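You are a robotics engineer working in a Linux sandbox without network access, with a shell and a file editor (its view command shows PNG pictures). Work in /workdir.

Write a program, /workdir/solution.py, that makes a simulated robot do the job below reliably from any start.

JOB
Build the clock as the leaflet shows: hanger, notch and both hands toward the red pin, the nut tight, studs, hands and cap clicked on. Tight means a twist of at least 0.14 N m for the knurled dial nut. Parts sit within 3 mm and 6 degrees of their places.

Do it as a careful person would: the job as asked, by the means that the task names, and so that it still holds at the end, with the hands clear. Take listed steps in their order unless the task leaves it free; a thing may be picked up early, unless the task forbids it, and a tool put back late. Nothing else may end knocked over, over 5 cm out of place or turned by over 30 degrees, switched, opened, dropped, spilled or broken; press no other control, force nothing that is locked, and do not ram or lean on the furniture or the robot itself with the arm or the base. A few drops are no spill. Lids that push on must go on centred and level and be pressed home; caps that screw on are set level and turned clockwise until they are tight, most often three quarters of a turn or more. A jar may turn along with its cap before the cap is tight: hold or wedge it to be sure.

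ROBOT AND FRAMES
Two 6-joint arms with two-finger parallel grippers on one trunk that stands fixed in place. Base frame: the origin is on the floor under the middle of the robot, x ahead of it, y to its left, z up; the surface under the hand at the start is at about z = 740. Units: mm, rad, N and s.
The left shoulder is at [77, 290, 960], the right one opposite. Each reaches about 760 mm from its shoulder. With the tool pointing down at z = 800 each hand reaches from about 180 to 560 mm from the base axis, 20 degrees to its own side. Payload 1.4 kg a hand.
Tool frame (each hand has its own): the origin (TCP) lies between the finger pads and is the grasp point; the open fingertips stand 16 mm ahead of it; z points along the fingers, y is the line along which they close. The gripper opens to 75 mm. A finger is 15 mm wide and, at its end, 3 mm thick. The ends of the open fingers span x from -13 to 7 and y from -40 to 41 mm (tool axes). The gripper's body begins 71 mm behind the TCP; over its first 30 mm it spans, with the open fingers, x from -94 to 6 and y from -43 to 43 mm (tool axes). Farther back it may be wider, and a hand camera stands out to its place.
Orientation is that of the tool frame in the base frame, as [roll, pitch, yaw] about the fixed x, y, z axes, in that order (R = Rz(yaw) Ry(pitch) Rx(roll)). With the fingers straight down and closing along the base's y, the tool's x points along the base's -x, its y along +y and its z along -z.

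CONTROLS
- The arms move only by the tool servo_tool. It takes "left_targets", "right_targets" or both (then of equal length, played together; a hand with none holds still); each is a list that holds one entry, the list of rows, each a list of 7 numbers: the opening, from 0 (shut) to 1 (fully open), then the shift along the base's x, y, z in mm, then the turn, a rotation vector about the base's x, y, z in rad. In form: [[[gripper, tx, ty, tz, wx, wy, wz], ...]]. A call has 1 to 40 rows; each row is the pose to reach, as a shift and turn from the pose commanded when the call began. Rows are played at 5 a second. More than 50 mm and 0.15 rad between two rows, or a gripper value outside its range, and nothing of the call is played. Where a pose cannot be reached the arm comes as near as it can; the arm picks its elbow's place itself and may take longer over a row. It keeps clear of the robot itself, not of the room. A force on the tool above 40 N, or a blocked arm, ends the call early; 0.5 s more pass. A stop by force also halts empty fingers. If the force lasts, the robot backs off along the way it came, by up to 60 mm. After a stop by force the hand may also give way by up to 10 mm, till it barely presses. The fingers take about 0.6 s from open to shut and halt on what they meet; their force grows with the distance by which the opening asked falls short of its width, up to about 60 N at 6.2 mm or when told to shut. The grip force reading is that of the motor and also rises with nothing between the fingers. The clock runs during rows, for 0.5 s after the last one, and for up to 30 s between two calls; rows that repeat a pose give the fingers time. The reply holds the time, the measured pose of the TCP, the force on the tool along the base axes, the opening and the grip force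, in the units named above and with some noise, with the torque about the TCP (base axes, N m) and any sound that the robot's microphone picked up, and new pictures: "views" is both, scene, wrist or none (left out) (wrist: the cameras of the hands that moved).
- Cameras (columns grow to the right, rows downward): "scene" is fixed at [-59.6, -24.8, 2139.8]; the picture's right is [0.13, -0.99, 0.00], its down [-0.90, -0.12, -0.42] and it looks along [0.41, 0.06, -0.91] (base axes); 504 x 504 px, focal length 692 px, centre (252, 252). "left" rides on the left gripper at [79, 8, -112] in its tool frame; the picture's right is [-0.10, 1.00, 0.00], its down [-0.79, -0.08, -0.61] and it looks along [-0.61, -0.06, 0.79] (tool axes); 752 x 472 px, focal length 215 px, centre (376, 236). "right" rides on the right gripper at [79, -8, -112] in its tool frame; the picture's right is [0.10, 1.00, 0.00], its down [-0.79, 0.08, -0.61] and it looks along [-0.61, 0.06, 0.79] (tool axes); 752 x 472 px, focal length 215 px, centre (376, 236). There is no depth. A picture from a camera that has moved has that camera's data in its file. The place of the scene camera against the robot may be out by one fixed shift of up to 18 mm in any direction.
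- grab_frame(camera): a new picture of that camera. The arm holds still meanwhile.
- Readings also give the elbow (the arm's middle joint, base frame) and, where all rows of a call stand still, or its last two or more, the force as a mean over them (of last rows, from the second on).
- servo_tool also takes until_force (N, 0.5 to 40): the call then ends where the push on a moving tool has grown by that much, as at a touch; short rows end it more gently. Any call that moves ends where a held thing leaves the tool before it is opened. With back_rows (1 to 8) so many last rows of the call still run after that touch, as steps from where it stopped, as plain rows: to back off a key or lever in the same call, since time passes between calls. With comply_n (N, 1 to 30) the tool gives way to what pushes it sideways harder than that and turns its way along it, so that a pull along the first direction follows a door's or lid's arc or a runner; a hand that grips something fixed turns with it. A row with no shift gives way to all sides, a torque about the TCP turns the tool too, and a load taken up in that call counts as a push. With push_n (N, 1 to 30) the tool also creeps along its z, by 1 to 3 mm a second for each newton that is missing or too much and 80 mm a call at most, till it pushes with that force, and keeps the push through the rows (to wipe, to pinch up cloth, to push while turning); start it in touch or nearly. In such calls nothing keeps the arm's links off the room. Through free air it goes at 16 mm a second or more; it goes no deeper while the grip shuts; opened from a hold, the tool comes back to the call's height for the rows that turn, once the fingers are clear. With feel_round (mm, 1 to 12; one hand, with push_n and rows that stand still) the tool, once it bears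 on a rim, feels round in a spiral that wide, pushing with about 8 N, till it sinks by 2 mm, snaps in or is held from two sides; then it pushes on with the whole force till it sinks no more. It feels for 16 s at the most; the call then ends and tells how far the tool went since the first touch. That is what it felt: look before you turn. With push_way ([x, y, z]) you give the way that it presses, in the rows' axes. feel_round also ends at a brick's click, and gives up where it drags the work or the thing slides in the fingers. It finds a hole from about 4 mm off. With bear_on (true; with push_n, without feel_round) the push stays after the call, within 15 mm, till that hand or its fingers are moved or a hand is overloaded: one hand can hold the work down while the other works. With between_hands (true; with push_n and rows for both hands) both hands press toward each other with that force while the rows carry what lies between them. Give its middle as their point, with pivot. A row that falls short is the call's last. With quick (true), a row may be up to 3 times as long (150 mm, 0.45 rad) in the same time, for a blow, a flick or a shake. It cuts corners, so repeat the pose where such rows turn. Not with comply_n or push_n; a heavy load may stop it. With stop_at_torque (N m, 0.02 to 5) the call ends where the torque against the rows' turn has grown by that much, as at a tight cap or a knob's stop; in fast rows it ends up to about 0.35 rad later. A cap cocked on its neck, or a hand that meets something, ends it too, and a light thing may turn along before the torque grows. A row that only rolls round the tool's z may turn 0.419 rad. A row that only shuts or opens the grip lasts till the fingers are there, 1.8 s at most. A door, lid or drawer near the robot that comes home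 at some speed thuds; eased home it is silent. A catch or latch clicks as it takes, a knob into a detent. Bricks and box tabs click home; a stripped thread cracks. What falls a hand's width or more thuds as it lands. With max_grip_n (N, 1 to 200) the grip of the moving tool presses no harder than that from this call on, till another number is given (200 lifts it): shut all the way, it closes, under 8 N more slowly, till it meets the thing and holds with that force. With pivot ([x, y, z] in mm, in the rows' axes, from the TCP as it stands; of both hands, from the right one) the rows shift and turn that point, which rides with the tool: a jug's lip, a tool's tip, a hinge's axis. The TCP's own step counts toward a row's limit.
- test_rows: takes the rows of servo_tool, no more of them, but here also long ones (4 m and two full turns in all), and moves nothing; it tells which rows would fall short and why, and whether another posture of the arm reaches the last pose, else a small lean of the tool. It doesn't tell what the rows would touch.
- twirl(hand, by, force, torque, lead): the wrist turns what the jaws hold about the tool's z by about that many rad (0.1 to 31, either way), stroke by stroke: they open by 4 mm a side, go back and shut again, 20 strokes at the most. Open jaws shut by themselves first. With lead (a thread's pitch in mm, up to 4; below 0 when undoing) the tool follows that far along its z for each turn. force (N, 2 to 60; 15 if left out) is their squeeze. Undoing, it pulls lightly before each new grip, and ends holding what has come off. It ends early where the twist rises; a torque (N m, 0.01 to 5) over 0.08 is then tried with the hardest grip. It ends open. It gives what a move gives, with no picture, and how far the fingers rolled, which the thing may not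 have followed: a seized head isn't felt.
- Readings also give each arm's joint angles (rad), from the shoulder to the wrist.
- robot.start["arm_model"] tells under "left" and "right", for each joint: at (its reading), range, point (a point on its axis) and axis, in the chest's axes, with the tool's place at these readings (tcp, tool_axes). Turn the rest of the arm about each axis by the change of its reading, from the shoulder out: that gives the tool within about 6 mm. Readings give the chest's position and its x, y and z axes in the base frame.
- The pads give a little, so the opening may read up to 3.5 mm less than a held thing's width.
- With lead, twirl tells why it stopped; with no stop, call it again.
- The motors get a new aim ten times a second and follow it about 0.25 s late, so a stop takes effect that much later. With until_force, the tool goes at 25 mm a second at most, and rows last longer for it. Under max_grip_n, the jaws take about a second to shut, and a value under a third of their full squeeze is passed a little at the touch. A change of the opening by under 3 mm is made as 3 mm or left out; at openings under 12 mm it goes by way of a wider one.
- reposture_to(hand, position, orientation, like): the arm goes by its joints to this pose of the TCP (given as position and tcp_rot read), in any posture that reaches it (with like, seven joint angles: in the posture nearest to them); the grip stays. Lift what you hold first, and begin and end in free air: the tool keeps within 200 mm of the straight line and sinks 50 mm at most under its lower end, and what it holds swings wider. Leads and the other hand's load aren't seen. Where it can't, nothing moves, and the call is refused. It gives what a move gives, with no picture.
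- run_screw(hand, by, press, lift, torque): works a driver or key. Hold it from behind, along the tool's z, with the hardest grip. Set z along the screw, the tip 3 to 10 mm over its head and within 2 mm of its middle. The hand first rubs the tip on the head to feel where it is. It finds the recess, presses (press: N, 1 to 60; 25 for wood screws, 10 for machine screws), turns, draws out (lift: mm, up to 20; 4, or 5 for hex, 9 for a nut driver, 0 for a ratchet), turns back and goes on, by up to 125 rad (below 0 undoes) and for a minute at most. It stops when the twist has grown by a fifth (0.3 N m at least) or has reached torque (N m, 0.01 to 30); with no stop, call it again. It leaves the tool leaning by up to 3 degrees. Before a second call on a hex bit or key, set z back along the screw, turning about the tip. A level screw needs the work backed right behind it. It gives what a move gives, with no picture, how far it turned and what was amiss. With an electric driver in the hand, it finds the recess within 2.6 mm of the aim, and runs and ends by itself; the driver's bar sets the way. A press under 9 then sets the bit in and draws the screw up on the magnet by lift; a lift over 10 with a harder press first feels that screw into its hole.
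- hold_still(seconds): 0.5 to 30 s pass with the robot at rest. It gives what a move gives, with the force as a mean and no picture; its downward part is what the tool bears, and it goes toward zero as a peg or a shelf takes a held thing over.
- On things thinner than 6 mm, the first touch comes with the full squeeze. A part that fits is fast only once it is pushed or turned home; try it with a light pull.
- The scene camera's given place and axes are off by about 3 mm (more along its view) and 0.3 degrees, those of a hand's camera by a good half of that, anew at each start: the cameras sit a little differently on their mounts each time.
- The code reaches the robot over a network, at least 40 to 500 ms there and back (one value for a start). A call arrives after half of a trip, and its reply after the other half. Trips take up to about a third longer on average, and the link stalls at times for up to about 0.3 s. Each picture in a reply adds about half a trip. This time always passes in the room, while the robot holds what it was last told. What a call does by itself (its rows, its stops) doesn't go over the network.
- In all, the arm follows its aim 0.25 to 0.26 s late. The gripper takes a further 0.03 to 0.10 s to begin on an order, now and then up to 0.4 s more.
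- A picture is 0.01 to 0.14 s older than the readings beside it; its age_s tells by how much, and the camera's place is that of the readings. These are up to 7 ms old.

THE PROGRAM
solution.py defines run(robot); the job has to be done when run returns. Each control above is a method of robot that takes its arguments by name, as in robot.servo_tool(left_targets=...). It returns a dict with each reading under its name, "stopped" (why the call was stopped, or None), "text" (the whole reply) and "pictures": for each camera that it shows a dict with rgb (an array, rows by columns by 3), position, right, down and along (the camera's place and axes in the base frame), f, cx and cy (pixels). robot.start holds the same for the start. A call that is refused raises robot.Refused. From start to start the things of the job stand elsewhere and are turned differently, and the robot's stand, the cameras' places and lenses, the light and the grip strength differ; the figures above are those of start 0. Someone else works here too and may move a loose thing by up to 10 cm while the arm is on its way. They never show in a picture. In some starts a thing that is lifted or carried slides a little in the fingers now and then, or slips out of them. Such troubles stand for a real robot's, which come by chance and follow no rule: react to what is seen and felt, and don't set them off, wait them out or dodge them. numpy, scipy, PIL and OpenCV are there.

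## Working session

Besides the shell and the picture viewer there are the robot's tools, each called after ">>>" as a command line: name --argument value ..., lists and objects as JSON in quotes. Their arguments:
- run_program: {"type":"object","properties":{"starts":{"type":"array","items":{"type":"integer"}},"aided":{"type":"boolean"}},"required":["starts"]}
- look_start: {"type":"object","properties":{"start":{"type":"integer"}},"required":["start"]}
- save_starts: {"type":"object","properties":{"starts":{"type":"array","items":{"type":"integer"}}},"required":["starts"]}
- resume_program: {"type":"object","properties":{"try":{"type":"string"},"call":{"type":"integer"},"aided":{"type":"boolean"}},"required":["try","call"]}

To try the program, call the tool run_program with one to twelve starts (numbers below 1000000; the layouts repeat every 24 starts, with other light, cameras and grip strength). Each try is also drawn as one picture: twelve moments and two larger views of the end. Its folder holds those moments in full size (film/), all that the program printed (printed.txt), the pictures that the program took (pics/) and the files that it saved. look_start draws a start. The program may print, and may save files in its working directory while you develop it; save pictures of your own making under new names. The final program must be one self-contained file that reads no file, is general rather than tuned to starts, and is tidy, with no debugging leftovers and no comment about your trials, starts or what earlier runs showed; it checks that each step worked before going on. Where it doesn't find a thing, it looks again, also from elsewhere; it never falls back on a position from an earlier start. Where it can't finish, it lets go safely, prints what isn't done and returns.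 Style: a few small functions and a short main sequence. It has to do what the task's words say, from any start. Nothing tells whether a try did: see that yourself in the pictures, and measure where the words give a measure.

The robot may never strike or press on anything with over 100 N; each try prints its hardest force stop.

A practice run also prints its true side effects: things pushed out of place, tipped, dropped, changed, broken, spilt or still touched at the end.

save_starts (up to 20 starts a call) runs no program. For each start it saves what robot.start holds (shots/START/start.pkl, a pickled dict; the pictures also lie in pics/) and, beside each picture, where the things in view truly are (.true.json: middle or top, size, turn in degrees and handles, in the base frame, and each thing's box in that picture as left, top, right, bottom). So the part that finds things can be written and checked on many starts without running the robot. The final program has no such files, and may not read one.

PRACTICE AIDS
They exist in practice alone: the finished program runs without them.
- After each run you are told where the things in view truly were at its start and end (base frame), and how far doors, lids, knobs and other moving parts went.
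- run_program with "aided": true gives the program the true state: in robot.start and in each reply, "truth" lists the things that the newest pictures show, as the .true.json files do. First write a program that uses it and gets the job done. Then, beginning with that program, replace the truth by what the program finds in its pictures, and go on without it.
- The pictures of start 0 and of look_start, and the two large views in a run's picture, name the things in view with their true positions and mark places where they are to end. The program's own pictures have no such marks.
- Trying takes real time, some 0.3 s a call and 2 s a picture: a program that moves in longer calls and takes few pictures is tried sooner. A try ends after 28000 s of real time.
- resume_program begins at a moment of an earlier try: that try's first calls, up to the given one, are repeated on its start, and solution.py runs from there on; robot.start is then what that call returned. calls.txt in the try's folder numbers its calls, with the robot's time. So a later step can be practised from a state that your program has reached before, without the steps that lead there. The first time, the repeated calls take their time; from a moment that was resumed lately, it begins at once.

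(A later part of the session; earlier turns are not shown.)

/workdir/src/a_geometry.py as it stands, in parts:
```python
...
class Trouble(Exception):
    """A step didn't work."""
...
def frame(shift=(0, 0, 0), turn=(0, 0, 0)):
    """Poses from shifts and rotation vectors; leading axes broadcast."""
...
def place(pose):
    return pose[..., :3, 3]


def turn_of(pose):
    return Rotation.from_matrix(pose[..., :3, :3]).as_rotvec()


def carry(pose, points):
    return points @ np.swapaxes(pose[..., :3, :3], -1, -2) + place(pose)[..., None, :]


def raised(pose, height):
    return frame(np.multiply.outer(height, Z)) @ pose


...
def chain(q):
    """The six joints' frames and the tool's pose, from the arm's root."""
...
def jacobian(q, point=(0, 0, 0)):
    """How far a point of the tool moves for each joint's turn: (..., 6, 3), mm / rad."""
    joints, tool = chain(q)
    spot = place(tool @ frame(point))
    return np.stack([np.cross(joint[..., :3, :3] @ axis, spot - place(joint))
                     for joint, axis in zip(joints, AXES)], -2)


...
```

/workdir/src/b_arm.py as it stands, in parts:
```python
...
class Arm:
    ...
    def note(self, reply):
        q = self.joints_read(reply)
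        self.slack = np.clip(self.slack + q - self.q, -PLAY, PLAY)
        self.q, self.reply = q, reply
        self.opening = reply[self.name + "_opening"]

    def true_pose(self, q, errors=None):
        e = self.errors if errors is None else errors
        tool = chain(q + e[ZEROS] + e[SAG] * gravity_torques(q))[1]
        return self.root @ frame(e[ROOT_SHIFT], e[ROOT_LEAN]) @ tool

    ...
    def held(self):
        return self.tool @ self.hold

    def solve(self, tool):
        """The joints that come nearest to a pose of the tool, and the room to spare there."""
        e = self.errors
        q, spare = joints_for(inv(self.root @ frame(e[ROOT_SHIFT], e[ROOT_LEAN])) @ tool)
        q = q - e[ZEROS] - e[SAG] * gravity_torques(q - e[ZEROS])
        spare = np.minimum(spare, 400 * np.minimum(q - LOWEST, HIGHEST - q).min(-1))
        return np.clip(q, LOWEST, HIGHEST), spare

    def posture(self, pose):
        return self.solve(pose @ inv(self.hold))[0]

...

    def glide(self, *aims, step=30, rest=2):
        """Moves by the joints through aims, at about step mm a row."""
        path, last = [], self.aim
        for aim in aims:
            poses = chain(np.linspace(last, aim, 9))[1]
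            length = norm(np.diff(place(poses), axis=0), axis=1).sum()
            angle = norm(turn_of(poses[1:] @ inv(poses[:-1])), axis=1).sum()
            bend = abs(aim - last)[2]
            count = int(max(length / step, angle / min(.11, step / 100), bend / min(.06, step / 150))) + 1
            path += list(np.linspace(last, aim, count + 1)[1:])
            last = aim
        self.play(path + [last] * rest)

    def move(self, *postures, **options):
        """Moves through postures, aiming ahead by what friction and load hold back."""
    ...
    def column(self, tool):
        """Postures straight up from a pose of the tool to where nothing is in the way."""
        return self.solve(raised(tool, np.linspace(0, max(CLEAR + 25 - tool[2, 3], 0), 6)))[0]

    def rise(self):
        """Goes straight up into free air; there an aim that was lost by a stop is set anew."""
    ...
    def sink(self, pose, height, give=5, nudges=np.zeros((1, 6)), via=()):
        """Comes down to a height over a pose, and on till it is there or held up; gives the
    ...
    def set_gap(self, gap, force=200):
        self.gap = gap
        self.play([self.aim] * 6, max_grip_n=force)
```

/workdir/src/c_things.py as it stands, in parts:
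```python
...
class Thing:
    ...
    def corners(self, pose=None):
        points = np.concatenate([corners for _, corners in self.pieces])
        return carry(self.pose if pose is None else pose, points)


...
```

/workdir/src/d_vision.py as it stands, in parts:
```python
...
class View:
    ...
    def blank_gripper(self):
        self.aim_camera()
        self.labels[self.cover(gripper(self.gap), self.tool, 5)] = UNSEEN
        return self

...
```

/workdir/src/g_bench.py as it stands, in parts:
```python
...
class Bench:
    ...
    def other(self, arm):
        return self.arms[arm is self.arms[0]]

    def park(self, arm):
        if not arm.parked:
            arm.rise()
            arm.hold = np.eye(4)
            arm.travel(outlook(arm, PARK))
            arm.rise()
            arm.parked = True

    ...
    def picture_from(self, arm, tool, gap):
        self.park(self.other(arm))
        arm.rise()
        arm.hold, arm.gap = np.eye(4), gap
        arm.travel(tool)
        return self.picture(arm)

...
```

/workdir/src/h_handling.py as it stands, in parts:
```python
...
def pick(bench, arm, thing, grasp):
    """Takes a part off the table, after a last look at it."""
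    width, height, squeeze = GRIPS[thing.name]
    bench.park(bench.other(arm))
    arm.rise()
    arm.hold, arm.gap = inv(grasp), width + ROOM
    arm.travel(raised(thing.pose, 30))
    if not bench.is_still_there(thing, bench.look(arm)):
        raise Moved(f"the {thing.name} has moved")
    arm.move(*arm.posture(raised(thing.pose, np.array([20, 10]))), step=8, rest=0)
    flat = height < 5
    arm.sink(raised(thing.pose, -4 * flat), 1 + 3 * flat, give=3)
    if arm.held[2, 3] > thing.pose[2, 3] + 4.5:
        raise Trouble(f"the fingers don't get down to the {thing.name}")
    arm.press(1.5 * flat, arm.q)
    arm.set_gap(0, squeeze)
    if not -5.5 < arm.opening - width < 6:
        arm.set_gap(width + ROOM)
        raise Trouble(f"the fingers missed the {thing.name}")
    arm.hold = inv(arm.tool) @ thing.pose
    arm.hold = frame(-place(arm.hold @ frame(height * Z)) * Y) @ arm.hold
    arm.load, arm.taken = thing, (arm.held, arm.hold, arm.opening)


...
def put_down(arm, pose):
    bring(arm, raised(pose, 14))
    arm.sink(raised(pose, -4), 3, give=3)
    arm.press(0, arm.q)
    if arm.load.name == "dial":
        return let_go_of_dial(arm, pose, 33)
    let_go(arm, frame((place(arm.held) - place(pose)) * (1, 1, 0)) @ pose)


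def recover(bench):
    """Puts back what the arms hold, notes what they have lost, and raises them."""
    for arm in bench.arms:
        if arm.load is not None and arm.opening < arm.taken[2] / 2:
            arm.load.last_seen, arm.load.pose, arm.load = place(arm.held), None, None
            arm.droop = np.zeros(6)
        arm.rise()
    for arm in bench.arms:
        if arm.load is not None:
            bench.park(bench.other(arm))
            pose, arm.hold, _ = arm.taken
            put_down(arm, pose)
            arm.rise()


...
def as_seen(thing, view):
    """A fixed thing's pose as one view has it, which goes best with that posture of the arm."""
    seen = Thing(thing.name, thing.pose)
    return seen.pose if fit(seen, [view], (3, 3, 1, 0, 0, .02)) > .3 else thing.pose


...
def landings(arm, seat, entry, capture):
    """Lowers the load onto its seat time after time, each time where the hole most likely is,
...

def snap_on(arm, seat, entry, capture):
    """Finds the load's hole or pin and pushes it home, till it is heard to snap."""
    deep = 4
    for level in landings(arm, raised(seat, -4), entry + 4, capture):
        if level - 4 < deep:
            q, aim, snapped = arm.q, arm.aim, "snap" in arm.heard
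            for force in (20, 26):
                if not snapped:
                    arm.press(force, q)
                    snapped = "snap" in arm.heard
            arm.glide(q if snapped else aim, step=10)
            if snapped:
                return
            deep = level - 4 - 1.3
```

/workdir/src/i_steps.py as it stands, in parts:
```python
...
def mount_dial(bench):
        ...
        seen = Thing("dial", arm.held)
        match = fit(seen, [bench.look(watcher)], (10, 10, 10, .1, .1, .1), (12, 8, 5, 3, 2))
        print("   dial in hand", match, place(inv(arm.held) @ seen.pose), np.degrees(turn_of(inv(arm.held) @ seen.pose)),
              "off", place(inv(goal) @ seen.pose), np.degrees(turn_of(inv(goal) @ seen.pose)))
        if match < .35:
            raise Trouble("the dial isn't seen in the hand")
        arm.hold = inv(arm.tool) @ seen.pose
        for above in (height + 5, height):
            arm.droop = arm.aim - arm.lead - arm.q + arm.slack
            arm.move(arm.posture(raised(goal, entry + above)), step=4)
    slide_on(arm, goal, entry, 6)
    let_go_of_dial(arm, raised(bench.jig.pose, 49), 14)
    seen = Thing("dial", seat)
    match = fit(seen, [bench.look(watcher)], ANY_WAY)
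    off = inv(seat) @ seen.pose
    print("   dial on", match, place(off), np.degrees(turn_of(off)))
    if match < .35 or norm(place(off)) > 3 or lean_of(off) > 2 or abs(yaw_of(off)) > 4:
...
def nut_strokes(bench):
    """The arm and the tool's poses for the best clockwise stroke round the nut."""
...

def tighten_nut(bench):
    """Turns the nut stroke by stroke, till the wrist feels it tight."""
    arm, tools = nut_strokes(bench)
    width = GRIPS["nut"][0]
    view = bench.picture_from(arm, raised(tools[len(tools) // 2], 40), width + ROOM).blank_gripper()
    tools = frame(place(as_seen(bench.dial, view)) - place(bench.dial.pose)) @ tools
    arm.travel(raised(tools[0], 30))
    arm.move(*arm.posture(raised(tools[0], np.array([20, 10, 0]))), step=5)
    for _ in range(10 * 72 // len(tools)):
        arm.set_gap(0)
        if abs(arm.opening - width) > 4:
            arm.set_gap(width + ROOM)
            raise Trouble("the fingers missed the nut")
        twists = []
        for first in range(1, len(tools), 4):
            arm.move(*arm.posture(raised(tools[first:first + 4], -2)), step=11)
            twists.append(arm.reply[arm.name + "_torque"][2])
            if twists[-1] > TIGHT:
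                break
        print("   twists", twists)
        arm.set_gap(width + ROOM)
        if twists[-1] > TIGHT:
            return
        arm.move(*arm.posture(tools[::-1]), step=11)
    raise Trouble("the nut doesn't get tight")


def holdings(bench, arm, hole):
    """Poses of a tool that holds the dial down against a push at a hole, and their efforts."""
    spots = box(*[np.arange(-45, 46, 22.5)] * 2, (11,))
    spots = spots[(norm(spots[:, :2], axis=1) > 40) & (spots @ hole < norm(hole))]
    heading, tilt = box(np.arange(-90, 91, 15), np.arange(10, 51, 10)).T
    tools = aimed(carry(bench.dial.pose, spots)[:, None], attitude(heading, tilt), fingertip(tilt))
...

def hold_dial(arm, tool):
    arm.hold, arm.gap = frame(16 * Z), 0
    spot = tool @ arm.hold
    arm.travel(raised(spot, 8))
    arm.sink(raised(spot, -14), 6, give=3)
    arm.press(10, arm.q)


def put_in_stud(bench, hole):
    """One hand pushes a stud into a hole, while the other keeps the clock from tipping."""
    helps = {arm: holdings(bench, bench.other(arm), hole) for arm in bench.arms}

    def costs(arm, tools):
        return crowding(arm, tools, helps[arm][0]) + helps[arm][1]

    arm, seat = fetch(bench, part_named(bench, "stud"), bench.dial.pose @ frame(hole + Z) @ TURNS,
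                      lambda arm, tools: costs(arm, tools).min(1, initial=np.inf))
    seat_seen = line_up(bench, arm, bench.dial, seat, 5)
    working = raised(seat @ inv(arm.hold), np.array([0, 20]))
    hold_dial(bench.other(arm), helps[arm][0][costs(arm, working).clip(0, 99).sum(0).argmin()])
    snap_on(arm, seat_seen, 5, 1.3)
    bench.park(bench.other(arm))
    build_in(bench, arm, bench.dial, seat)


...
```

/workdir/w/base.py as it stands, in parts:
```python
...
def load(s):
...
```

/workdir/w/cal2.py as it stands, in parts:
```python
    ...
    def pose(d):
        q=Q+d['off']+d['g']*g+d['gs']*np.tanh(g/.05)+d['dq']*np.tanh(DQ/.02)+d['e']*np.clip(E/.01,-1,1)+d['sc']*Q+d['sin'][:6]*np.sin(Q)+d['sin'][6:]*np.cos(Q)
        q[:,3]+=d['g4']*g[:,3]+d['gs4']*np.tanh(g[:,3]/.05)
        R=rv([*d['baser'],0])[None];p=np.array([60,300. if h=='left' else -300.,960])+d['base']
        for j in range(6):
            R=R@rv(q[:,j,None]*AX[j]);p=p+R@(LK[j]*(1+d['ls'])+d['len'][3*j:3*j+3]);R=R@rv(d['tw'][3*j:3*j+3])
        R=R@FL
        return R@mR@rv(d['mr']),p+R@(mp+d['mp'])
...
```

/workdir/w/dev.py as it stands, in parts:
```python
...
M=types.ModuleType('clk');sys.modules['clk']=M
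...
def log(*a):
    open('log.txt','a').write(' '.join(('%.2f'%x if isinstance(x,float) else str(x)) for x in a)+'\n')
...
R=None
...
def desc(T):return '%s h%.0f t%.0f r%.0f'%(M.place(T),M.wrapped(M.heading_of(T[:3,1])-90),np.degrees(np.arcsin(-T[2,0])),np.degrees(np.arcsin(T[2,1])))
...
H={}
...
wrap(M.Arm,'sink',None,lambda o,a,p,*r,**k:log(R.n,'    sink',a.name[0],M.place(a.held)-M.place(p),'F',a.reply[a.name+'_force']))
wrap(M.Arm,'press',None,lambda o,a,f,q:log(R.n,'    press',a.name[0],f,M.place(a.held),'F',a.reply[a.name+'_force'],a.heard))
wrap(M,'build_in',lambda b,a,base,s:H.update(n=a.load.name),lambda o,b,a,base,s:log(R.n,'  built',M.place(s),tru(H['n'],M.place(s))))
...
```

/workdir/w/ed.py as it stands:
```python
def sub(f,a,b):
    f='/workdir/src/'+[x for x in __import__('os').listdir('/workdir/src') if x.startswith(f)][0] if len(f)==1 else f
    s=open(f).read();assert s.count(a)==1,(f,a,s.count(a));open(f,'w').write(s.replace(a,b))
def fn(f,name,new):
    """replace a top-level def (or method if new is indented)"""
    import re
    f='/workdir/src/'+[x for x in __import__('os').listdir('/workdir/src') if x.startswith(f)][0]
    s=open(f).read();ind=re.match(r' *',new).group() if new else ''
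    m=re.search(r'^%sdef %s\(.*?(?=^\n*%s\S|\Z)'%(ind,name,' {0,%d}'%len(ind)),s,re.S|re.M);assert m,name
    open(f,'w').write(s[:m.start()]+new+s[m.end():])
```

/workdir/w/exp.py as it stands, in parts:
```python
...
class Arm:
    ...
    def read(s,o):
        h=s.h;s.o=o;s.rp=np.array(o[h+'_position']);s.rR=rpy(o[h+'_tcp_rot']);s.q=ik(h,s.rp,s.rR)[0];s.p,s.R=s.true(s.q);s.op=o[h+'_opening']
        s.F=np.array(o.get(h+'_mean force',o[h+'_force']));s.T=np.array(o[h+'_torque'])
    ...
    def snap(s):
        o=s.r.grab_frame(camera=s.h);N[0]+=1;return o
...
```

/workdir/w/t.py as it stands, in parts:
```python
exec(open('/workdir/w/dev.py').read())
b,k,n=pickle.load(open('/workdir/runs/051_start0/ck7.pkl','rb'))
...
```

```bash
cd /workdir; cat src/d_vision.py src/e_survey.py
```

```text
# ---------------------------------------------------------------------- seeing

# Ranges of log(red / green), log(blue / green) and log brightness, each against the table's.
COLOURS = {
    "table": ((-.08, -.08, -2), (.08, .08, 1)),
    "teal": ((-3, .03, -3), (-.12, 2, 1)),
    "wood": ((.22, -.33, -2), (.55, -.08, 1)),
    "white": ((.09, .02, -.4), (.3, .3, 2)),
    "grey": ((.08, .01, -1.1), (.3, .3, 2)),
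    "black": ((.06, .02, -4), (.35, .35, -.3)),
    "brass": ((.08, -3, -3), (.57, -.33, 2)),
    "orange": ((.57, -3, -3), (2, -.25, 2)),
    "red": ((.55, -.25, -3), (3, .2, 2)),
}
LABEL = {name: 2 << k for k, name in enumerate(COLOURS)}
UNSEEN = 1
CELL = 2.0
MAP_LOW, MAP_SIZE = np.array([100.0, -700.0]), (400, 700)
CELLS = np.moveaxis(np.indices(MAP_SIZE), 0, -1) * CELL + MAP_LOW


def sample(image, pixels, outside=0, smooth=False):
    flat = pixels.reshape(-1, pixels.shape[-2], 2).astype(np.float32)
    values = cv2.remap(image, flat, None, cv2.INTER_LINEAR if smooth else cv2.INTER_NEAREST,
                       borderValue=outside)
    return values.reshape(pixels.shape[:-1] + image.shape[2:])


def hull_of(pixels):
    return cv2.convexHull(pixels.astype(np.float32), returnPoints=False)[:, 0]


class View:
    """A hand camera's picture, sorted into colours."""

    def __init__(self, arm, picture):
        self.arm, self.q, self.gap = arm, arm.q - arm.slack, arm.opening
        self.rgb, self.focus = picture["rgb"], picture["f"]
        self.middle = np.array([picture["cx"], picture["cy"]]) - .5
        self.aim_camera()
        light = np.log(cv2.GaussianBlur(self.rgb.astype(np.float32), (0, 0), .7) + 4)
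        red, green, blue = np.moveaxis(light, 2, 0)
        tone = np.dstack([red - green, blue - green, light.mean(2)])
        if arm.table_tone is None:
            pixels = np.argwhere(green[:200] > 0)[::20]
            arm.table_tone = np.median(tone[tuple(pixels[on_bench(
                self.cast(pixels[:, ::-1], TABLE))].T)], 0)
        self.labels = np.zeros(green.shape, np.uint16)
        for name, limits in COLOURS.items():
            self.labels[cv2.inRange(tone - arm.table_tone, *limits) > 0] |= LABEL[name]
        around = cv2.morphologyEx(tone[..., 2], cv2.MORPH_CLOSE, np.ones((31, 31)))
        dark = tone[..., 2] < np.maximum(around - .5, arm.table_tone[2] - 1.15)
        self.labels[dark & (self.labels <= LABEL["table"])] |= LABEL["black"]

    def blank_gripper(self):
        self.aim_camera()
        self.labels[self.cover(gripper(self.gap), self.tool, 5)] = UNSEEN
        return self

    def aim_camera(self):
        self.tool = self.arm.true_pose(self.q)
        self.camera = self.tool @ self.arm.eye()

    def project(self, points, camera=None):
        seen = carry(inv(self.camera if camera is None else camera), points)
        return seen[..., :2] / np.maximum(seen[..., 2:], 1) * self.focus + self.middle

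    def cast(self, pixels, height):
        rays = np.c_[(pixels - self.middle) / self.focus, np.ones(len(pixels))] @ self.camera[:3, :3].T
        return place(self.camera) + rays * (
            (height - self.camera[2, 3]) / np.minimum(rays[:, 2], -1e-3))[:, None]

    def cover(self, pieces, pose, margin):
        mask = np.zeros(self.rgb.shape[:2], np.uint8)
        for _, corners in pieces:
            pixels = np.clip(self.project(carry(pose, corners)), -5000, 5000)
            cv2.fillConvexPoly(mask, pixels[hull_of(pixels)].round().astype(np.int32), 1)
        return cv2.dilate(mask, np.ones((margin, margin))) > 0

    def worth(self, points):
        """How well it shows places: about 1 from close by, 0 from far off or at a grazing angle."""
        way = place(self.camera) - points
        distance = norm(way, axis=-1)
        return (distance < 520) * (way[..., 2] > .25 * distance) / (1 + (distance / 250) ** 3)


def on_bench(points):
    return (abs(points[..., 0] - 500) < 300) & (abs(points[..., 1]) < 620)


def outline(view, pieces, pose):
    """Points along the outline of a thing's pieces, with their colours and normals in a view."""
    found, shapes = [], []
    for colour, corners in pieces:
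        pixels = view.project(carry(pose, corners))
        start = hull_of(pixels)
        end = np.roll(start, -1)
        lengths = np.maximum(norm(pixels[end] - pixels[start], axis=1), 1e-6)
        normals = (pixels[end] - pixels[start])[:, ::-1] * (1, -1) / lengths[:, None]
        shapes.append((colour, normals, (pixels[start] * normals).sum(1)))
        if colour and 8 < lengths.sum() < 2500:
            count = int(np.clip(lengths.sum() / 2.5, 8, 24 + lengths.sum() / 20))
            along = np.interp((np.arange(count) + .5) / count * lengths.sum(),
                              np.r_[0, lengths.cumsum()], np.arange(len(start) + 1))
            k = along.astype(int)
            points = corners[start[k]] + (along - k)[:, None] * (corners[end[k]] - corners[start[k]])
            found.append(np.c_[points, normals[k], np.full(count, LABEL[colour])])
    found = np.concatenate(found + [np.zeros((0, 6))])
    beside = view.project(carry(pose, found[:, :3])) + found[:, 3:5]
    for colour, normals, limits in shapes:
        keep = (found[:, 5] != LABEL.get(colour)) | ((beside @ normals.T - limits).max(1) > 0)
        found, beside = found[keep], beside[keep]
    return found[:, :3], found[:, 3:5], found[:, 5].astype(int)


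def edges(view, thing, reach):
    """Looks across a thing's outline for its colour's edge. Gives the outline's points and
    normals, the pixels where the edge is (nan if nowhere), and which of them are in sight."""
    points, normals, colours = outline(view, thing.pieces, thing.pose)
    pixels = view.project(carry(thing.pose, points))
    if not len(points):
        return points, normals, pixels, np.zeros(0, bool)
    steps = np.arange(-reach - 2, reach + 2.1, .5)
    across = pixels[:, None] + steps[:, None] * normals[:, None]
    labels = sample(view.labels, across, UNSEEN)
    shade = sample(view.rgb, across, smooth=True).astype(float)
    slope = norm(shade[:, 3:] - shade[:, :-3], axis=2)
    slope = slope[:, 1:] + slope[:, :-1]
    inside, free = labels & colours[:, None] > 0, labels != UNSEEN
    outside = free & (~inside | (labels & LABEL["table"] > 0))
    is_edge = ((inside[:, :-8] | inside[:, 2:-6]) & outside[:, 8:] & free[:, 4:-4]
               & (slope[:, 2:-2] >= np.maximum(slope[:, 1:-3], slope[:, 3:-1]).clip(16)))
    best = (is_edge * slope[:, 2:-2] / (1 + (steps[4:-4] / reach) ** 2)).argmax(1)
    rows = np.arange(len(points))
    before, top, after = (slope[rows, best + k] for k in (1, 2, 3))
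    offset = steps[best + 4] + .25 * (after - before) / np.maximum(2 * top - before - after, 1e-6)
    offset[~is_edge.any(1)] = np.nan
    return points, normals, pixels + offset[:, None] * normals, free[:, 2 * reach:-2 * reach].all(1)


def adjust(sightings, freedom, noise, arms=()):
    """Moves things (by their freedom: mm and rad along six ways), and calibrates arms, so that
    each sighting (view, thing, points, normals, pixels) comes true."""
    things, count = list(freedom), len(USUAL) * len(arms)
    spreads = np.array([freedom[thing] for thing in things], float)
    spreads[[thing.is_round for thing in things], 5] = 0
    free, poses = spreads > 0, np.array([thing.pose for thing in things])
    views = list(dict.fromkeys(sighting[0] for sighting in sightings))
    of_view, of_thing = (np.concatenate([np.full(len(s[2]), group.index(s[k])) for s in sightings])
                         for k, group in enumerate((views, things)))
    points, normals, pixels = (np.concatenate([s[k] for s in sightings]) for k in (2, 3, 4))
    own = [[k for k, view in enumerate(views) if view.arm is arm] for arm in arms]

    def state(x):
        moves, cameras = np.zeros(free.shape), np.array([view.camera for view in views])
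        moves[free] = x[count:] * spreads[free]
        errors = USUAL + SPREAD * x[:count].reshape(-1, len(USUAL))
        for arm, e, ks in zip(arms, errors, own):
            cameras[ks] = arm.true_pose(np.array([views[k].q for k in ks]), e) @ arm.eye(e)
        moved = frame(turn=moves[:, 3:]) @ poses
        moved[:, :3, 3] = place(poses) + moves[:, :3]
        return errors, cameras, moved

    def misfit(x):
        _, cameras, moved = state(x)
        between = (inv(cameras)[:, None] @ moved)[of_view, of_thing]
        seen = np.einsum("nij,nj->ni", between[:, :3, :3], points) + place(between)
        return ((views[0].project(seen, np.eye(4)) - pixels) * normals).sum(1) / noise

    x = np.concatenate([(arm.errors - USUAL) / SPREAD for arm in arms] + [np.zeros(free.sum())])
    for step in range(8):
        off = misfit(x)
        if step % 4 == 0:
            slopes = np.array([misfit(x + nudge) - off for nudge in np.eye(len(x)) / 1000]) * 1000
        weighted = slopes / (1 + (off / 1.5) ** 2)
        x -= np.linalg.solve(weighted @ slopes.T + np.eye(len(x)), weighted @ off + x)
    errors, _, moved = state(x)
    for arm, e in zip(arms, errors):
        arm.errors = e
    for thing, pose in zip(things, moved):
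        thing.pose = pose


def edge_sightings(views, things, reach):
    found = []
    for thing in things:
        for view in views:
            points, normals, pixels, _ = edges(view, thing, reach)
            good = ~np.isnan(pixels[:, 0])
            if good.sum() > 5 and (len(views) == 1 or view.worth(place(thing.pose))):
                found.append((view, thing, points[good], normals[good], pixels[good]))
    return found


def fit(thing, views, freedom, reaches=(5, 3, 2)):
    """Lays a thing's outline on the views; gives the share of it that then lies on an edge."""
    for reach in reaches:
        sightings = edge_sightings(views, [thing], reach)
        if not sightings:
            return 0
        adjust(sightings, {thing: freedom}, reach / 4)
    shares = []
    for view in views:
        points, _, pixels, in_sight = edges(view, thing, 2)
        off = norm(view.project(carry(thing.pose, points)) - pixels, axis=1)
        shares.append(np.nansum(np.exp(-off[in_sight] ** 2)) / max(in_sight.sum(), 10))
    return np.mean(sorted(shares)[len(shares) // 3:])


# ------------------------------------------------------- finding and calibrating

FLAT = (6, 6, 0, 0, 0, .15)             # freedom of a thing that stands on something known
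ANY_WAY = (6, 6, 3, .15, .15, .15)
MARK_HEIGHTS = {"grey": (749.5, .5), "brass": (744, 2), "red": (741.5, .3)}


def calibrate_mount(arm, views):
    """Finds the camera's true place on the hand from the fingertips in its pictures."""
    shifts = []
    for view in views:
        tips = Thing("fingertips", view.tool, fingers(view.gap, FINGER[:3]))
        if fit(tips, [view], (3, 3, 3, 0, 0, 0), (8, 5, 3, 2)) > .45:
            shifts.append(place(inv(view.tool) @ tips.pose))
    if shifts:
        arm.mount = frame(-np.median(shifts, 0)) @ arm.mount


def marks(view):
    """The small coloured patches that stand alone on the table: (colour, pixel)."""
    for colour in MARK_HEIGHTS:
        _, owner, boxes, _ = cv2.connectedComponentsWithStats(np.uint8(view.labels & LABEL[colour] > 0))
        for k, (x, y, width, height, area) in enumerate(boxes):
            if 20 < area < 1500 and min(x, y) > 5 and x + width < owner.shape[1] - 5:
                window = np.s_[y - 5:y + height + 5, x - 5:x + width + 5]
                rim = (cv2.dilate(np.uint8(owner[window] == k), np.ones((11, 11)))
                       > cv2.dilate(np.uint8(owner[window] == k), np.ones((7, 7))))
                if np.mean(view.labels[window][rim] & LABEL["table"] > 0) > .8:
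                    yield colour, np.array([x + (width - 1) / 2, y + (height - 1) / 2])


def calibrate_roughly(arms, views):
    """Matches the marks among the views, ever more closely, and calibrates the arms on them."""
    seen = [(view, *mark) for view in views for mark in marks(view)]
    for radius in (70, 35, 18, 10, 10):
        spots = [view.cast(pixel[None], MARK_HEIGHTS[colour][0])[0] for view, colour, pixel in seen]
        near = [k for k, spot in enumerate(spots) if on_bench(spot) and seen[k][0].worth(spot)]
        apart = (pdist([spots[k] + 1e3 * LABEL[seen[k][1]] * Z for k in near])
                 + 1e3 * (pdist([[views.index(seen[k][0])] for k in near]) == 0))
        groups = fcluster(linkage(apart, "average"), radius, "distance")
        sightings, freedom = [], {}
        for group in np.flatnonzero(np.bincount(groups) > 2):
            members = np.array(near)[groups == group]
            mark = Thing("mark", frame(np.median([spots[k] for k in members], 0)))
            freedom[mark] = (50, 50, MARK_HEIGHTS[seen[members[0]][1]][1], 0, 0, 0)
            sightings += [(seen[k][0], mark, np.zeros((2, 3)), np.eye(2), [seen[k][2]] * 2)
                          for k in members]
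        adjust(sightings, freedom, radius / 12, arms)
        for view in views:
            view.aim_camera()


def calibrate_finely(arms, views, things):
    for reach in (4, 3, 2):
        freedom = {thing: FLAT if thing.name != "stud" or lean_of(thing.pose) < 1 else ANY_WAY
                   for thing in things}
        adjust(edge_sightings(views, things, reach), freedom, reach / 2, arms)
        for view in views:
            view.aim_camera()


def top_view(views, height, *colours):
    """How well the views show each cell of the map at a height, and how much in each colour."""
    points = np.dstack([CELLS, np.full(MAP_SIZE, height)])
    votes = np.zeros((1 + len(colours),) + MAP_SIZE, np.float32)
    for view in views:
        labels = sample(view.labels, view.project(points), UNSEEN)
        votes += view.worth(points) * [labels != UNSEEN, *(labels & LABEL[c] > 0 for c in colours)]
    return votes


def relief(things):
    """A map of how high the things stand."""
    tops = np.zeros(MAP_SIZE, np.float32)
    pieces = [carry(thing.pose, corners) for thing in things for _, corners in thing.pieces]
    for corners in sorted(pieces, key=lambda corners: corners[:, 2].max()):
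        cells = (corners[:, 1::-1] - MAP_LOW[::-1]) / CELL
        cv2.fillConvexPoly(tops, np.int32(cells[hull_of(cells)].round()), corners[:, 2].max())
    return tops


def widened(tops, margin):
    size = 2 * round(margin / CELL) + 1
    return cv2.dilate(tops, cv2.getStructuringElement(cv2.MORPH_ELLIPSE, (size, size)))


def footprint(things, margin=0):
    return widened(relief(things), margin) > 0


def leaflet_map(views, jig):
    """The cells under and behind the leaflet, which stands beyond the jig."""
    seen, table, teal = top_view(views, TABLE + 2, "table", "teal")
    covered = (table <= .25 * seen) & (teal <= .5 * seen) & (CELLS[..., 0] > jig.pose[0, 3] + 150)
    covered = cv2.morphologyEx(np.uint8(covered), cv2.MORPH_OPEN, np.ones((9, 31)))
    return np.maximum.accumulate(widened(covered, 4)) > 0


def likely_spots(thing, views, taken, rest):
    """Where the colour of a thing's main piece shows most, other than on cells that are taken."""
    colour, corners = thing.pieces[0]
    height = rest + (corners[:, 2].max() if thing.name in ("jig", "dial") else corners[:, 2].mean())
    seen, table, own = top_view(views, height, "table", colour)
    share = own / (own + table + .2 * seen + .1) * on_bench(CELLS) * ~taken
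    depth, width, _ = np.ptp(corners, axis=0) / CELL
    share = cv2.GaussianBlur(share.astype(np.float32), (0, 0), sigmaX=width / 4, sigmaY=depth / 4)
    peaks = np.argwhere((share > .15) & (share == cv2.dilate(share, np.ones((7, 7)))))
    peaks = peaks[np.argsort(-share[tuple(peaks.T)])][:8 if width < 20 else 3]
    return [(*(CELLS[tuple(peak)] - corners[:, :2].mean(0)), rest) for peak in peaks]


def resting(thing, lean):
    """A stud's pose when it rests on a level top with that lean, its head over the origin."""
    pose = about(Y, lean) @ frame((0, 0, -9))
    return raised(pose, -thing.corners(pose)[:, 2].min())


def stances(thing):
    """The ways in which a thing may rest, as groups of poses about the origin."""
    turns = about(Z, np.arange(0, 360, 6))
    if thing.name in ("movement", "dial", "hour hand", "minute hand"):
        return [turns]
    if thing.pieces[0][0] == "wood":
        return [about(Z, np.arange(-30, 31, 3))]
    if thing.name != "stud":
        return [np.eye(4)[None]]
    upright, flipped, lying, leaning = (resting(thing, lean) for lean in (0, 180, 90, 50))
    return [upright[None], raised(upright, 9)[None], flipped[None],
            turns[::3] @ lying, turns[::3] @ leaning]


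def agreement(thing, views, poses):
    """How much of a thing would show its own colours in each of these poses."""
    score = 0
    for colour, corners in thing.pieces:
        if colour:
            inner = carry(poses, corners.mean(0) + .75 * (corners - corners.mean(0)))
            score = score + sum(
                (sample(view.labels, view.project(inner)) & LABEL[colour] > 0).mean(-1) for view in views)
    return score


def best_views(views, spot, count):
    """The views that show a spot best."""
    def merit(view):
        return view.worth(spot) * (sample(view.labels, view.project(spot[None]), UNSEEN) != UNSEEN)[0]
    return [view for view in sorted(views, key=merit)[-count:] if merit(view)]


def locate(thing, views, spot, groups, spread):
    """Tries a thing near a spot in each group of stances; gives the best match and its pose."""
    views, results = best_views(views, np.add(spot, thing.pieces[0][1].mean(0)), 6), [(0, None)]
    shifts = frame(spot + box(*[np.linspace(-spread, spread, 5)] * 2, (0,)))
    for group in groups if views else ():
        poses = (shifts[:, None] @ group).reshape(-1, 4, 4)
        trial = Thing(thing.name, poses[np.argmax(agreement(thing, views, poses))])
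        match = fit(trial, views, FLAT, (7, 4, 3, 2) if spread > 4 else (4, 3, 2))
        unusual = .04 + .1 * (trial.corners()[:, 2].min() > spot[2] + 4)
        results.append((match - unusual * (group is not groups[0]), trial.pose))
    return max(results, key=lambda result: result[0])


def find(thing, views, taken, rest, least):
    """Looks for a thing all over the views; tells whether it was found."""
    size = np.ptp(thing.pieces[0][1][:, 1])
    results = [locate(thing, views, spot, stances(thing), max(3, size / 14))
               for spot in likely_spots(thing, views, taken, rest)]
    match, pose = max(results + [(0, None)], key=lambda result: result[0])
    thing.pose = pose if match > least else None
    return match > least
```

```bash
cd /workdir; ls runs | tail -8; cat runs/055*/log.txt | cut -c1-420 | head -50; echo; cat runs/054*/log.txt | cut -c1-200| tail -32; awk '{s[$2]+=$3;r[$2]+=$4;n[$2]++}END{for(k in s)print k,n[k],s[k],r[k]}' runs/054*/times.txt
```

```text
049_start0
050_start0
051_start0
052_start0
053_start0
054_start0
055_start0
056_start0
255     sink r [ 1.2  3.1 13.3] F [-0.3, -0.6, 2.2]
10 cmd off [-49.7 -34.3 -73.5] 95 mm 0.27 rad [ 0.   7.5  4.8 14.6  0.9  0.1]
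      got [2.0, 1.0, 9.9] err 91 mm 0.25 rad [ 0.1  6.7  5.5 13.1  0.2 -0.1] [554.4  49.2 795.6]
14 cmd off [-72.  -49.8 -98.1] 132 mm 0.38 rad [ 0.  10.5  6.7 20.4  1.3  0.1]
   !! 257 stopped in row 7 (right hand): the arm was blocked (hand on something outside); the commanded pose is now the measured one None 
the right arm stopped: stopped in row 7 (right hand): the arm was blocked (hand on something outside); the commanded pose is now the measured one [562.6  54.8 804.4] [0.2, 0.1, -0.7]
262     sink r [ 2.   2.1 13.2] F [1.2, 1.1, 2.6]
10 cmd off [-29.1 -18.3 -57.3] 67 mm 0.16 rad [0.  6.7 3.3 6.1 1.2 0.2]
      got [-1.5, -0.6, 8.8] err 64 mm 0.16 rad [0.1 6.5 2.9 6.2 0.6 0.1] [556.   48.6 796.7]
14 cmd off [-42.2 -26.6 -78.5] 93 mm 0.23 rad [0.  9.4 4.6 8.5 1.7 0.3]
      got [-3.6, -1.8, 12.6] err 89 mm 0.22 rad [0.2 9.2 3.4 9.7 0.6 0.3] [555.3  49.3 795. ]
17 cmd off [-52.4 -33.2 -93.7] 112 mm 0.27 rad [ 0.  11.5  5.6 10.3  2.   0.4]
      got [-4.7, -3.5, 15.1] err 107 mm 0.27 rad [ 0.1 10.8  5.1 10.7  0.8  0.4] [555.1  49.2 794.1]
20 cmd off [ -63.   -40.  -108.4] 132 mm 0.32 rad [ 0.  13.5  6.6 12.1  2.4  0.5]
      got [-3.6, -2.2, 18.4] err 126 mm 0.31 rad [ 0.1 12.1  7.5 11.   1.3  0.1] [554.8  49.3 793.1]
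23 cmd off [ -74.   -47.2 -122.4] 151 mm 0.37 rad [ 0.1 15.5  7.6 14.   2.8  0.6]
      got [-5.6, -2.9, 20.7] err 143 mm 0.36 rad [ 0.1 14.5  7.  14.2  1.2  0.3] [553.7  49.1 791.7]
26 cmd off [ -85.4  -54.5 -135.7] 169 mm 0.42 rad [ 0.1 17.5  8.5 15.8  3.1  0.6]
   !! 268 stopped in row 5 (right hand): the arm was blocked (hand on something outside); the commanded pose is now the measured one None 
the right arm stopped: stopped in row 5 (right hand): the arm was blocked (hand on something outside); the commanded pose is now the measured one [560.   52.5 800.3] [-1.5, -0.9, 0.3]
274     sink l [ 0.2 -1.2 12.5] F [0.5, -0.8, 5.0]
10 cmd off [-31.2  19.5 -38. ] 53 mm 0.16 rad [0.  5.9 3.7 6.  0.5 0.1]
      got [0.9, -0.2, 10.7] err 51 mm 0.14 rad [0.1 4.7 5.2 4.1 0.3 0.4] [470.   61.5 795.1]
14 cmd off [-44.5  27.7 -51.4] 73 mm 0.22 rad [0.  8.2 5.1 8.4 0.7 0.2]
      got [0.7, -1.2, 14.0] err 70 mm 0.20 rad [0.2 7.  6.4 6.5 0.  0.6] [469.3  62.2 794.2]
17 cmd off [-54.7  34.1 -60.9] 89 mm 0.26 rad [ 0.  10.   6.2 10.2  0.9  0.3]
      got [0.4, -1.2, 16.5] err 84 mm 0.24 rad [0.4 8.4 7.8 7.8 0.1 0.6] [468.2  62.1 793.1]
20 cmd off [-65.1  40.5 -69.7] 104 mm 0.31 rad [ 0.  11.8  7.3 11.9  1.1  0.3]
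      got [2.3, -1.3, 19.1] err 97 mm 0.28 rad [ 0.4 10.3  8.2  9.9  0.   0.7] [467.4  63.3 791.9]
23 cmd off [-75.6  47.  -77.9] 118 mm 0.36 rad [ 0.  13.5  8.4 13.7  1.2  0.3]
      got [2.0, -1.2, 20.7] err 109 mm 0.33 rad [ 0.4 12.1  8.6 11.9  0.1  0.6] [465.7  64.3 790.1]
26 cmd off [-86.3  53.7 -85.6] 133 mm 0.40 rad [ 0.  15.3  9.5 15.5  1.4  0.4]
      got [1.2, -1.7, 23.3] err 123 mm 0.37 rad [ 0.4 13.7  9.7 13.6  0.4  0.6] [465.2  64.6 789.4]
29 cmd off [-97.1  60.3 -92.6] 147 mm 0.45 rad [ 0.  17.1 10.6 17.3  1.5  0.4]
      got [1.9, -1.8, 25.5] err 135 mm 0.41 rad [ 0.4 14.6 11.4 14.8  0.6  0.5] [464.6  64.9 787. ]
32 cmd off [-108.    67.1  -99.1] 161 mm 0.50 rad [ 0.  18.9 11.7 19.1  1.7  0.5]
      got [1.4, -1.0, 29.2] err 146 mm 0.45 rad [ 0.6 15.8 12.  17.1  0.6  0.7] [463.2  65.2 783.4]
## END at step 7 of 15 calls 285 time 728.20 real 111

##    twists [0.05, 0.04, 0.08, 0.05, 0.06, 0.03, 0.02, 0.06]
399     gap 32 32.40 [512.2  63.2 814.4] h-108 t45 r0
402     gap 0 19.60 [503.8  49.4 816.3] h46 t45 r-0
##    twists [0.03, 0.07, 0.06, 0.06, 0.04, -0.04, 0.03, 0.03]
411     gap 32 31.60 [511.7  62.7 815.3] h-109 t45 r0
414     gap 0 19.60 [503.1  48.1 816.4] h46 t45 r0
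##    twists [0.06, 0.04, 0.08, 0.08, 0.04, 0.0, 0.06, 0.03]
423     gap 32 31.60 [512.   63.6 814.8] h-108 t45 r0
426     gap 0 19.60 [503.7  49.4 815.8] h46 t45 r0
##    twists [0.1, 0.24, 0.52]
430     gap 32 31.60 [501.4  56.7 815. ] h-13 t45 r-0
===== 8 stud 1 call 430 time 1167.10 real 664
431 pick right stud [ 475.3 -318.4  740. ] lean 0 [ 469.  -318.5  763.6] h1 t40 r0
434   still False [ 480.6 -318.4  740. ] yaw 0.94 TRUE [484.0, -323.0, 747.0] yaw 104.0 tilt 0
434 pick right stud [ 480.6 -318.4  740. ] lean 0 [ 474.3 -318.5  763.6] h1 t40 r0
437   still True [ 480.5 -317.2  740. ] yaw 0.94 TRUE [484.0, -323.0, 747.0] yaw 104.0 tilt 0
439     sink r [-3.9  1.4 -2.1] F [-0.4, -0.2, 0.6]
440     press r 0.00 [ 476.7 -315.7  738. ] F [-0.9, -0.9, 0.1] 
441     gap 0 12.30 [ 470.8 -315.8  761.8] h1 t39 r0
441   picked, opening 12.30 tool off [-3.4  1.5 -1.8]
441 line_up right [567.8  50.1 809.9] h30 t39 r0 spare 33
444   hold change [ 0.  0. -0.] 0.0 deg seat change [-1.3 -0.5  1.7] held [574.9  55.6 808.4] TRUE [584.0, 49.0, 818.0] yaw 132.0 tilt 1
446     sink l [ 6.9 -5.2 15.3] F [0.2, 0.5, 3.2]
447     press l 10 [473.1  93.6 796.4] F [0.0, 0.0, 10.1] 
450     sink r [1.  2.6 3.4] F [-1.3, -0.7, 3.3]
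   !! 451 stopped in row 33 (right hand): the arm was blocked (hand on something outside); the commanded pose is now the measured one None 
## the right arm stopped: stopped in row 33 (right hand): the arm was blocked (hand on something outside); the commanded pose is now the measured one
   !! 452 None None left hand out of reach, approached as far as the arm can: row 7 (row 7: the arm would meet the other arm; short by 5.0 mm and 0.017 rad) [0.454, 0.459, 0.0, 2.182, -0.689, 1.489, -
## the left arm stopped: out of reach
   !! 453 None None left hand out of reach, approached as far as the arm can: row 1 (row 1: the arm would meet the other arm; short by 9.0 mm and 0.0 rad) [0.454, 0.459, 0.0, 2.18, -0.686, 1.489, -0.0
## the left arm stopped: out of reach
## END at step 8 of 15 calls 453 time 1242.20 real 780
grab_frame 4 0 4.7
servo_tool 198 1242.2 771
```

```bash
cd /workdir
cat > /tmp/e1.py <<'E'
exec(open('/workdir/w/ed.py').read())
fn('b','play','''    def rows(self, path):
        poses, start = chain(np.array(path))[1], chain(self.aim)[1]
        moves = np.c_[place(poses) - place(start), turn_of(poses @ inv(start))].tolist()
        return {self.name + "_targets": [[[self.gap / 75, *move] for move in moves]]}

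    def can_follow(self, path):
        return "every row is in reach" in self.robot.test_rows(**self.rows(path))["text"]

    def play(self, path, **options):
        """Runs through aims for the joints, a row each."""
        self.heard, self.parked = "", False
        for first in range(0, len(path), 40):
            part = path[first:first + 40]
            self.note(self.robot.servo_tool(**self.rows(part), **options))
            self.heard += str(self.reply.get("heard", ""))
            self.aim = part[-1]
            if self.reply["stopped"] or "out of reach" in self.reply["text"]:
                self.aim, self.aim_known = self.q, False
                raise Trouble(f"the {self.name} arm stopped: {self.reply['stopped'] or 'out of reach'}")
''')
sub('b','def glide(self, *aims, step=30, rest=2):','def glide(self, *aims, step=30, rest=2, **options):')
sub('b','angle / min(.11, step / 100)','angle / min(.14, step / 100)')
sub('b','self.play(path + [last] * rest)','self.play(path + [last] * rest, **options)')
fn('b','travel','''    def route(self, tool):
        """Postures that lead from free air across and down to a pose of the tool."""
        down = self.column(tool)[::-1] if tool[2, 3] < CLEAR + 15 else self.solve(tool[None])[0]
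        across = np.linspace(self.aim, down[0], 7)[1:-1]
        points = HAND if self.load is None else np.r_[HAND, self.load.corners(self.hold)]
        lowest = carry(self.true_pose(across), points)[..., 2].min(1)
        across[:, 1] -= np.maximum(CLEAR - 15 - lowest, 0) / 400
        return np.r_[across, down]

    def travel(self, pose):
        self.rise()
        self.move(*self.route(pose @ inv(self.hold)), rest=3)

    def trim(self):
        """From now on, aims ahead by what the arm is now short of its posture."""
        self.droop = self.aim - self.lead - self.q + self.slack
''')
fn('b','press','''    def pressing(self, force):
        """The aim that presses straight down from here, through the joints' springiness."""
        return self.q - jacobian(self.q, place(self.hold)) @ Z * force / 1000 / STIFFNESS

    def press(self, force):
        self.glide(self.pressing(force), step=15)

    def push(self, force):
        """Presses for a moment, and eases off again."""
        way = np.linspace(self.q, self.pressing(force), 8)
        self.play([*way, *[way[-1]] * 3, *way[::-1], way[0]])
''')
sub('b','[self.aim] * 6','[self.aim] * 3')
sub('h','''    arm.move(*arm.posture(raised(thing.pose, np.array([20, 10]))), step=8, rest=0)
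''','''    arm.move(*arm.posture(raised(thing.pose, np.array([23, 16]))), step=6)
    arm.trim()
''')
sub('h','''    if arm.held[2, 3] > thing.pose[2, 3] + 4.5:''','''    arm.droop = np.zeros(6)
    if arm.held[2, 3] > thing.pose[2, 3] + 4.5:''')
sub('h','arm.press(1.5 * flat, arm.q)','arm.press(1.5 * flat)')
sub('h','arm.press(0, arm.q)','arm.press(0)')
sub('i','arm.press(10, arm.q)','arm.press(10)')
sub('i','arm.droop = arm.aim - arm.lead - arm.q + arm.slack','arm.trim()')
fn('h','snap_on','''def snap_on(arm, seat, entry, capture):
    """Finds the load's hole or pin and pushes it home, till it is heard to snap."""
    deep = 9.5
    for level in landings(arm, raised(seat, -4), entry + 4, capture):
        deep = min(deep + .2, 9.5)
        if "snap" in arm.heard:
            return arm.press(0)
        if level < deep:
            arm.push(23)
            if "snap" in arm.heard:
                return
            deep = level - 1.7
''')
sub('h','''            arm.droop = np.zeros(6)
        arm.rise()
    for arm in bench.arms:
''','''            arm.droop = np.zeros(6)
    for arm in bench.arms * 2:
        with suppress(Trouble):
            arm.rise()
    for arm in bench.arms:
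''')
fn('i','tighten_nut','''def tighten_nut(bench):
    """Turns the nut stroke by stroke, and bit by bit once it resists, till it is tight."""
    arm, tools = nut_strokes(bench)
    width, resists = GRIPS["nut"][0], False
    view = bench.picture_from(arm, raised(tools[len(tools) // 2], 40), width + ROOM).blank_gripper()
    tools = frame(place(as_seen(bench.dial, view)) - place(bench.dial.pose)) @ tools
    arm.travel(raised(tools[0], 30))
    arm.move(*arm.posture(raised(tools[0], np.array([20, 10, 0]))), step=5)
    stroke = arm.posture(raised(tools[1:], -2))
    for _ in range(10 * 72 // len(tools)):
        arm.set_gap(0)
        if abs(arm.opening - width) > 4:
            arm.set_gap(width + ROOM)
            raise Trouble("the fingers missed the nut")
        if resists:
            for first in range(0, len(stroke), 2):
                arm.move(*stroke[first:first + 2])
                print("   twist", arm.twist)
                if arm.twist > TIGHT:
                    return arm.set_gap(width + ROOM)
        else:
            try:
                arm.move(*stroke[::3], stroke[-1], stop_at_torque=.14)
                resists = arm.twist > TIGHT / 2
            except Trouble:
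                resists = True
            print("   stroke", arm.twist, resists)
        arm.set_gap(width + ROOM)
        back = tools[:norm(stroke - arm.q, axis=1).argmin() + 1][::-1]
        arm.move(*arm.posture(back[::3]), arm.posture(back[-1]))
    raise Trouble("the nut doesn't get tight")
''')
sub('b','''        self.opening = reply[self.name + "_opening"]
''','''        self.opening, self.twist = reply[self.name + "_opening"], reply[self.name + "_torque"][2]
''')
fn('i','hold_dial','''def hold_dial(arm, tools):
    """Presses on the dial with the first of these poses of the tool that the arm can get to."""
    tool = next((tool for tool in tools if arm.can_follow(arm.route(tool))), None)
    if tool is None:
        raise Trouble("there is no room to hold the dial")
    arm.hold, arm.gap = frame(16 * Z), 0
    spot = tool @ arm.hold
    arm.travel(raised(spot, 8))
    arm.sink(raised(spot, -14), 6, give=3)
    arm.press(10)
''')
sub('i','''    hold_dial(bench.other(arm), helps[arm][0][costs(arm, working).clip(0, 99).sum(0).argmin()])
    snap_on(arm, seat_seen, 5, 1.3)
    bench.park(bench.other(arm))
''','''    hold_dial(bench.other(arm), helps[arm][0][costs(arm, working).clip(0, 99).sum(0).argsort()[:12]])
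    snap_on(arm, seat_seen, 5, 1.3)
    bench.other(arm).press(0)
''')
sub('/workdir/w/dev.py',"lambda o,a,f,q:log(R.n,'    press',a.name[0],f,M.place(a.held),'F',a.reply[a.name+'_force'],a.heard))","lambda o,a,f:log(R.n,'    press',a.name[0],f,M.place(a.held),'F',a.reply[a.name+'_force'],a.heard))\nwrap(M.Arm,'push',lambda a,f:H.update(p=M.place(a.held)),lambda o,a,f:log(R.n,'    push',a.name[0],f,'moved',M.place(a.held)-H['p'],a.heard))\nwrap(M.Arm,'can_follow',None,lambda o,a,p:log(R.n,'    can_follow',o,desc(a.true_pose(p[-1]))))")
E
python3 /tmp/e1.py; grep -n "test_rows" -r runs/03*/calls.txt | head -3; cat > w/cfg.py <<'E'
until=99;resume='054_start0/ck8.pkl';tries=2
E
tail -3 runs/054*/calls.txt; sed -n 428,432p runs/054*/calls.txt
```

```text
runs/037_start0/calls.txt:476:476 898.0 s test_rows
runs/037_start0/calls.txt:477:477 898.3 s test_rows
runs/037_start0/calls.txt:478:478 898.7 s test_rows
451 1238.8 s servo_tool
452 1241.1 s servo_tool
453 1242.2 s servo_tool
428 1162.8 s servo_tool
429 1164.8 s servo_tool
430 1167.1 s servo_tool
431 1169.1 s servo_tool
432 1177.4 s servo_tool
```

```bash
cd /workdir; cat > w/cfg.py <<'E'
until=99;resume='051_start0/ck7.pkl';tries=2
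E
```

```text
(no output)
```

>>> resume_program --try "051_start0" --call 251 --aided true

```text
start 0: the program ran to its end; ended at 1561 s after 214 calls; force stops 0; side effects: none; picture: runs/057_start0/film.png
truly, at the start (base frame, mm): clock movement middle [321.0, 99.0, 769.0], turned 75.0 degrees; poured dial middle [575.0, 285.0, 795.0], turned -125.0 degrees; rubber washer middle [388.0, -110.0, 741.0], turned 148.0 degrees; brass washer middle [513.0, -109.0, 741.0], turned 163.0 degrees; knurled dial nut middle [369.0, -5.0, 744.0], turned 168.0 degrees; hour stud middle [484.0, -323.0, 747.0], turned 104.0 degrees; hour stud middle [671.0, -122.0, 747.0], turned 149.0 degrees; hour stud middle [386.0, -160.0, 747.0], turned 162.0 degrees; hour stud middle [412.0, -64.0, 747.0], turned 130.0 degrees; short hour hand middle [497.0, 338.0, 744.0], turned -66.0 degrees; long minute hand middle [454.0, 424.0, 744.0], turned 110.0 degrees; centre cap middle [397.0, 73.0, 745.0], turned -75.0 degrees
truly, at the end (base frame, mm): clock movement middle [531.0, 49.0, 799.0], turned -91.0 degrees; poured dial middle [520.0, 50.0, 792.0], turned -90.0 degrees; brass washer middle [519.0, 50.0, 796.0], turned -145.0 degrees; knurled dial nut middle [520.0, 50.0, 801.0], turned 175.0 degrees; hour stud middle [494.0, -329.0, 747.0], turned 102.0 degrees; hour stud middle [671.0, -122.0, 747.0], turned 149.0 degrees; hour stud middle [386.0, -160.0, 747.0], turned 162.0 degrees; hour stud middle [412.0, -64.0, 747.0], turned 130.0 degrees; short hour hand middle [497.0, 338.0, 744.0], turned -66.0 degrees; long minute hand middle [454.0, 424.0, 744.0], turned 110.0 degrees; centre cap middle [397.0, 73.0, 745.0], turned -75.0 degrees
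the stud doesn't find its seat
the stud doesn't find its seat
END at step 8 of 15 calls 465 time 1560.9 real 1770
```

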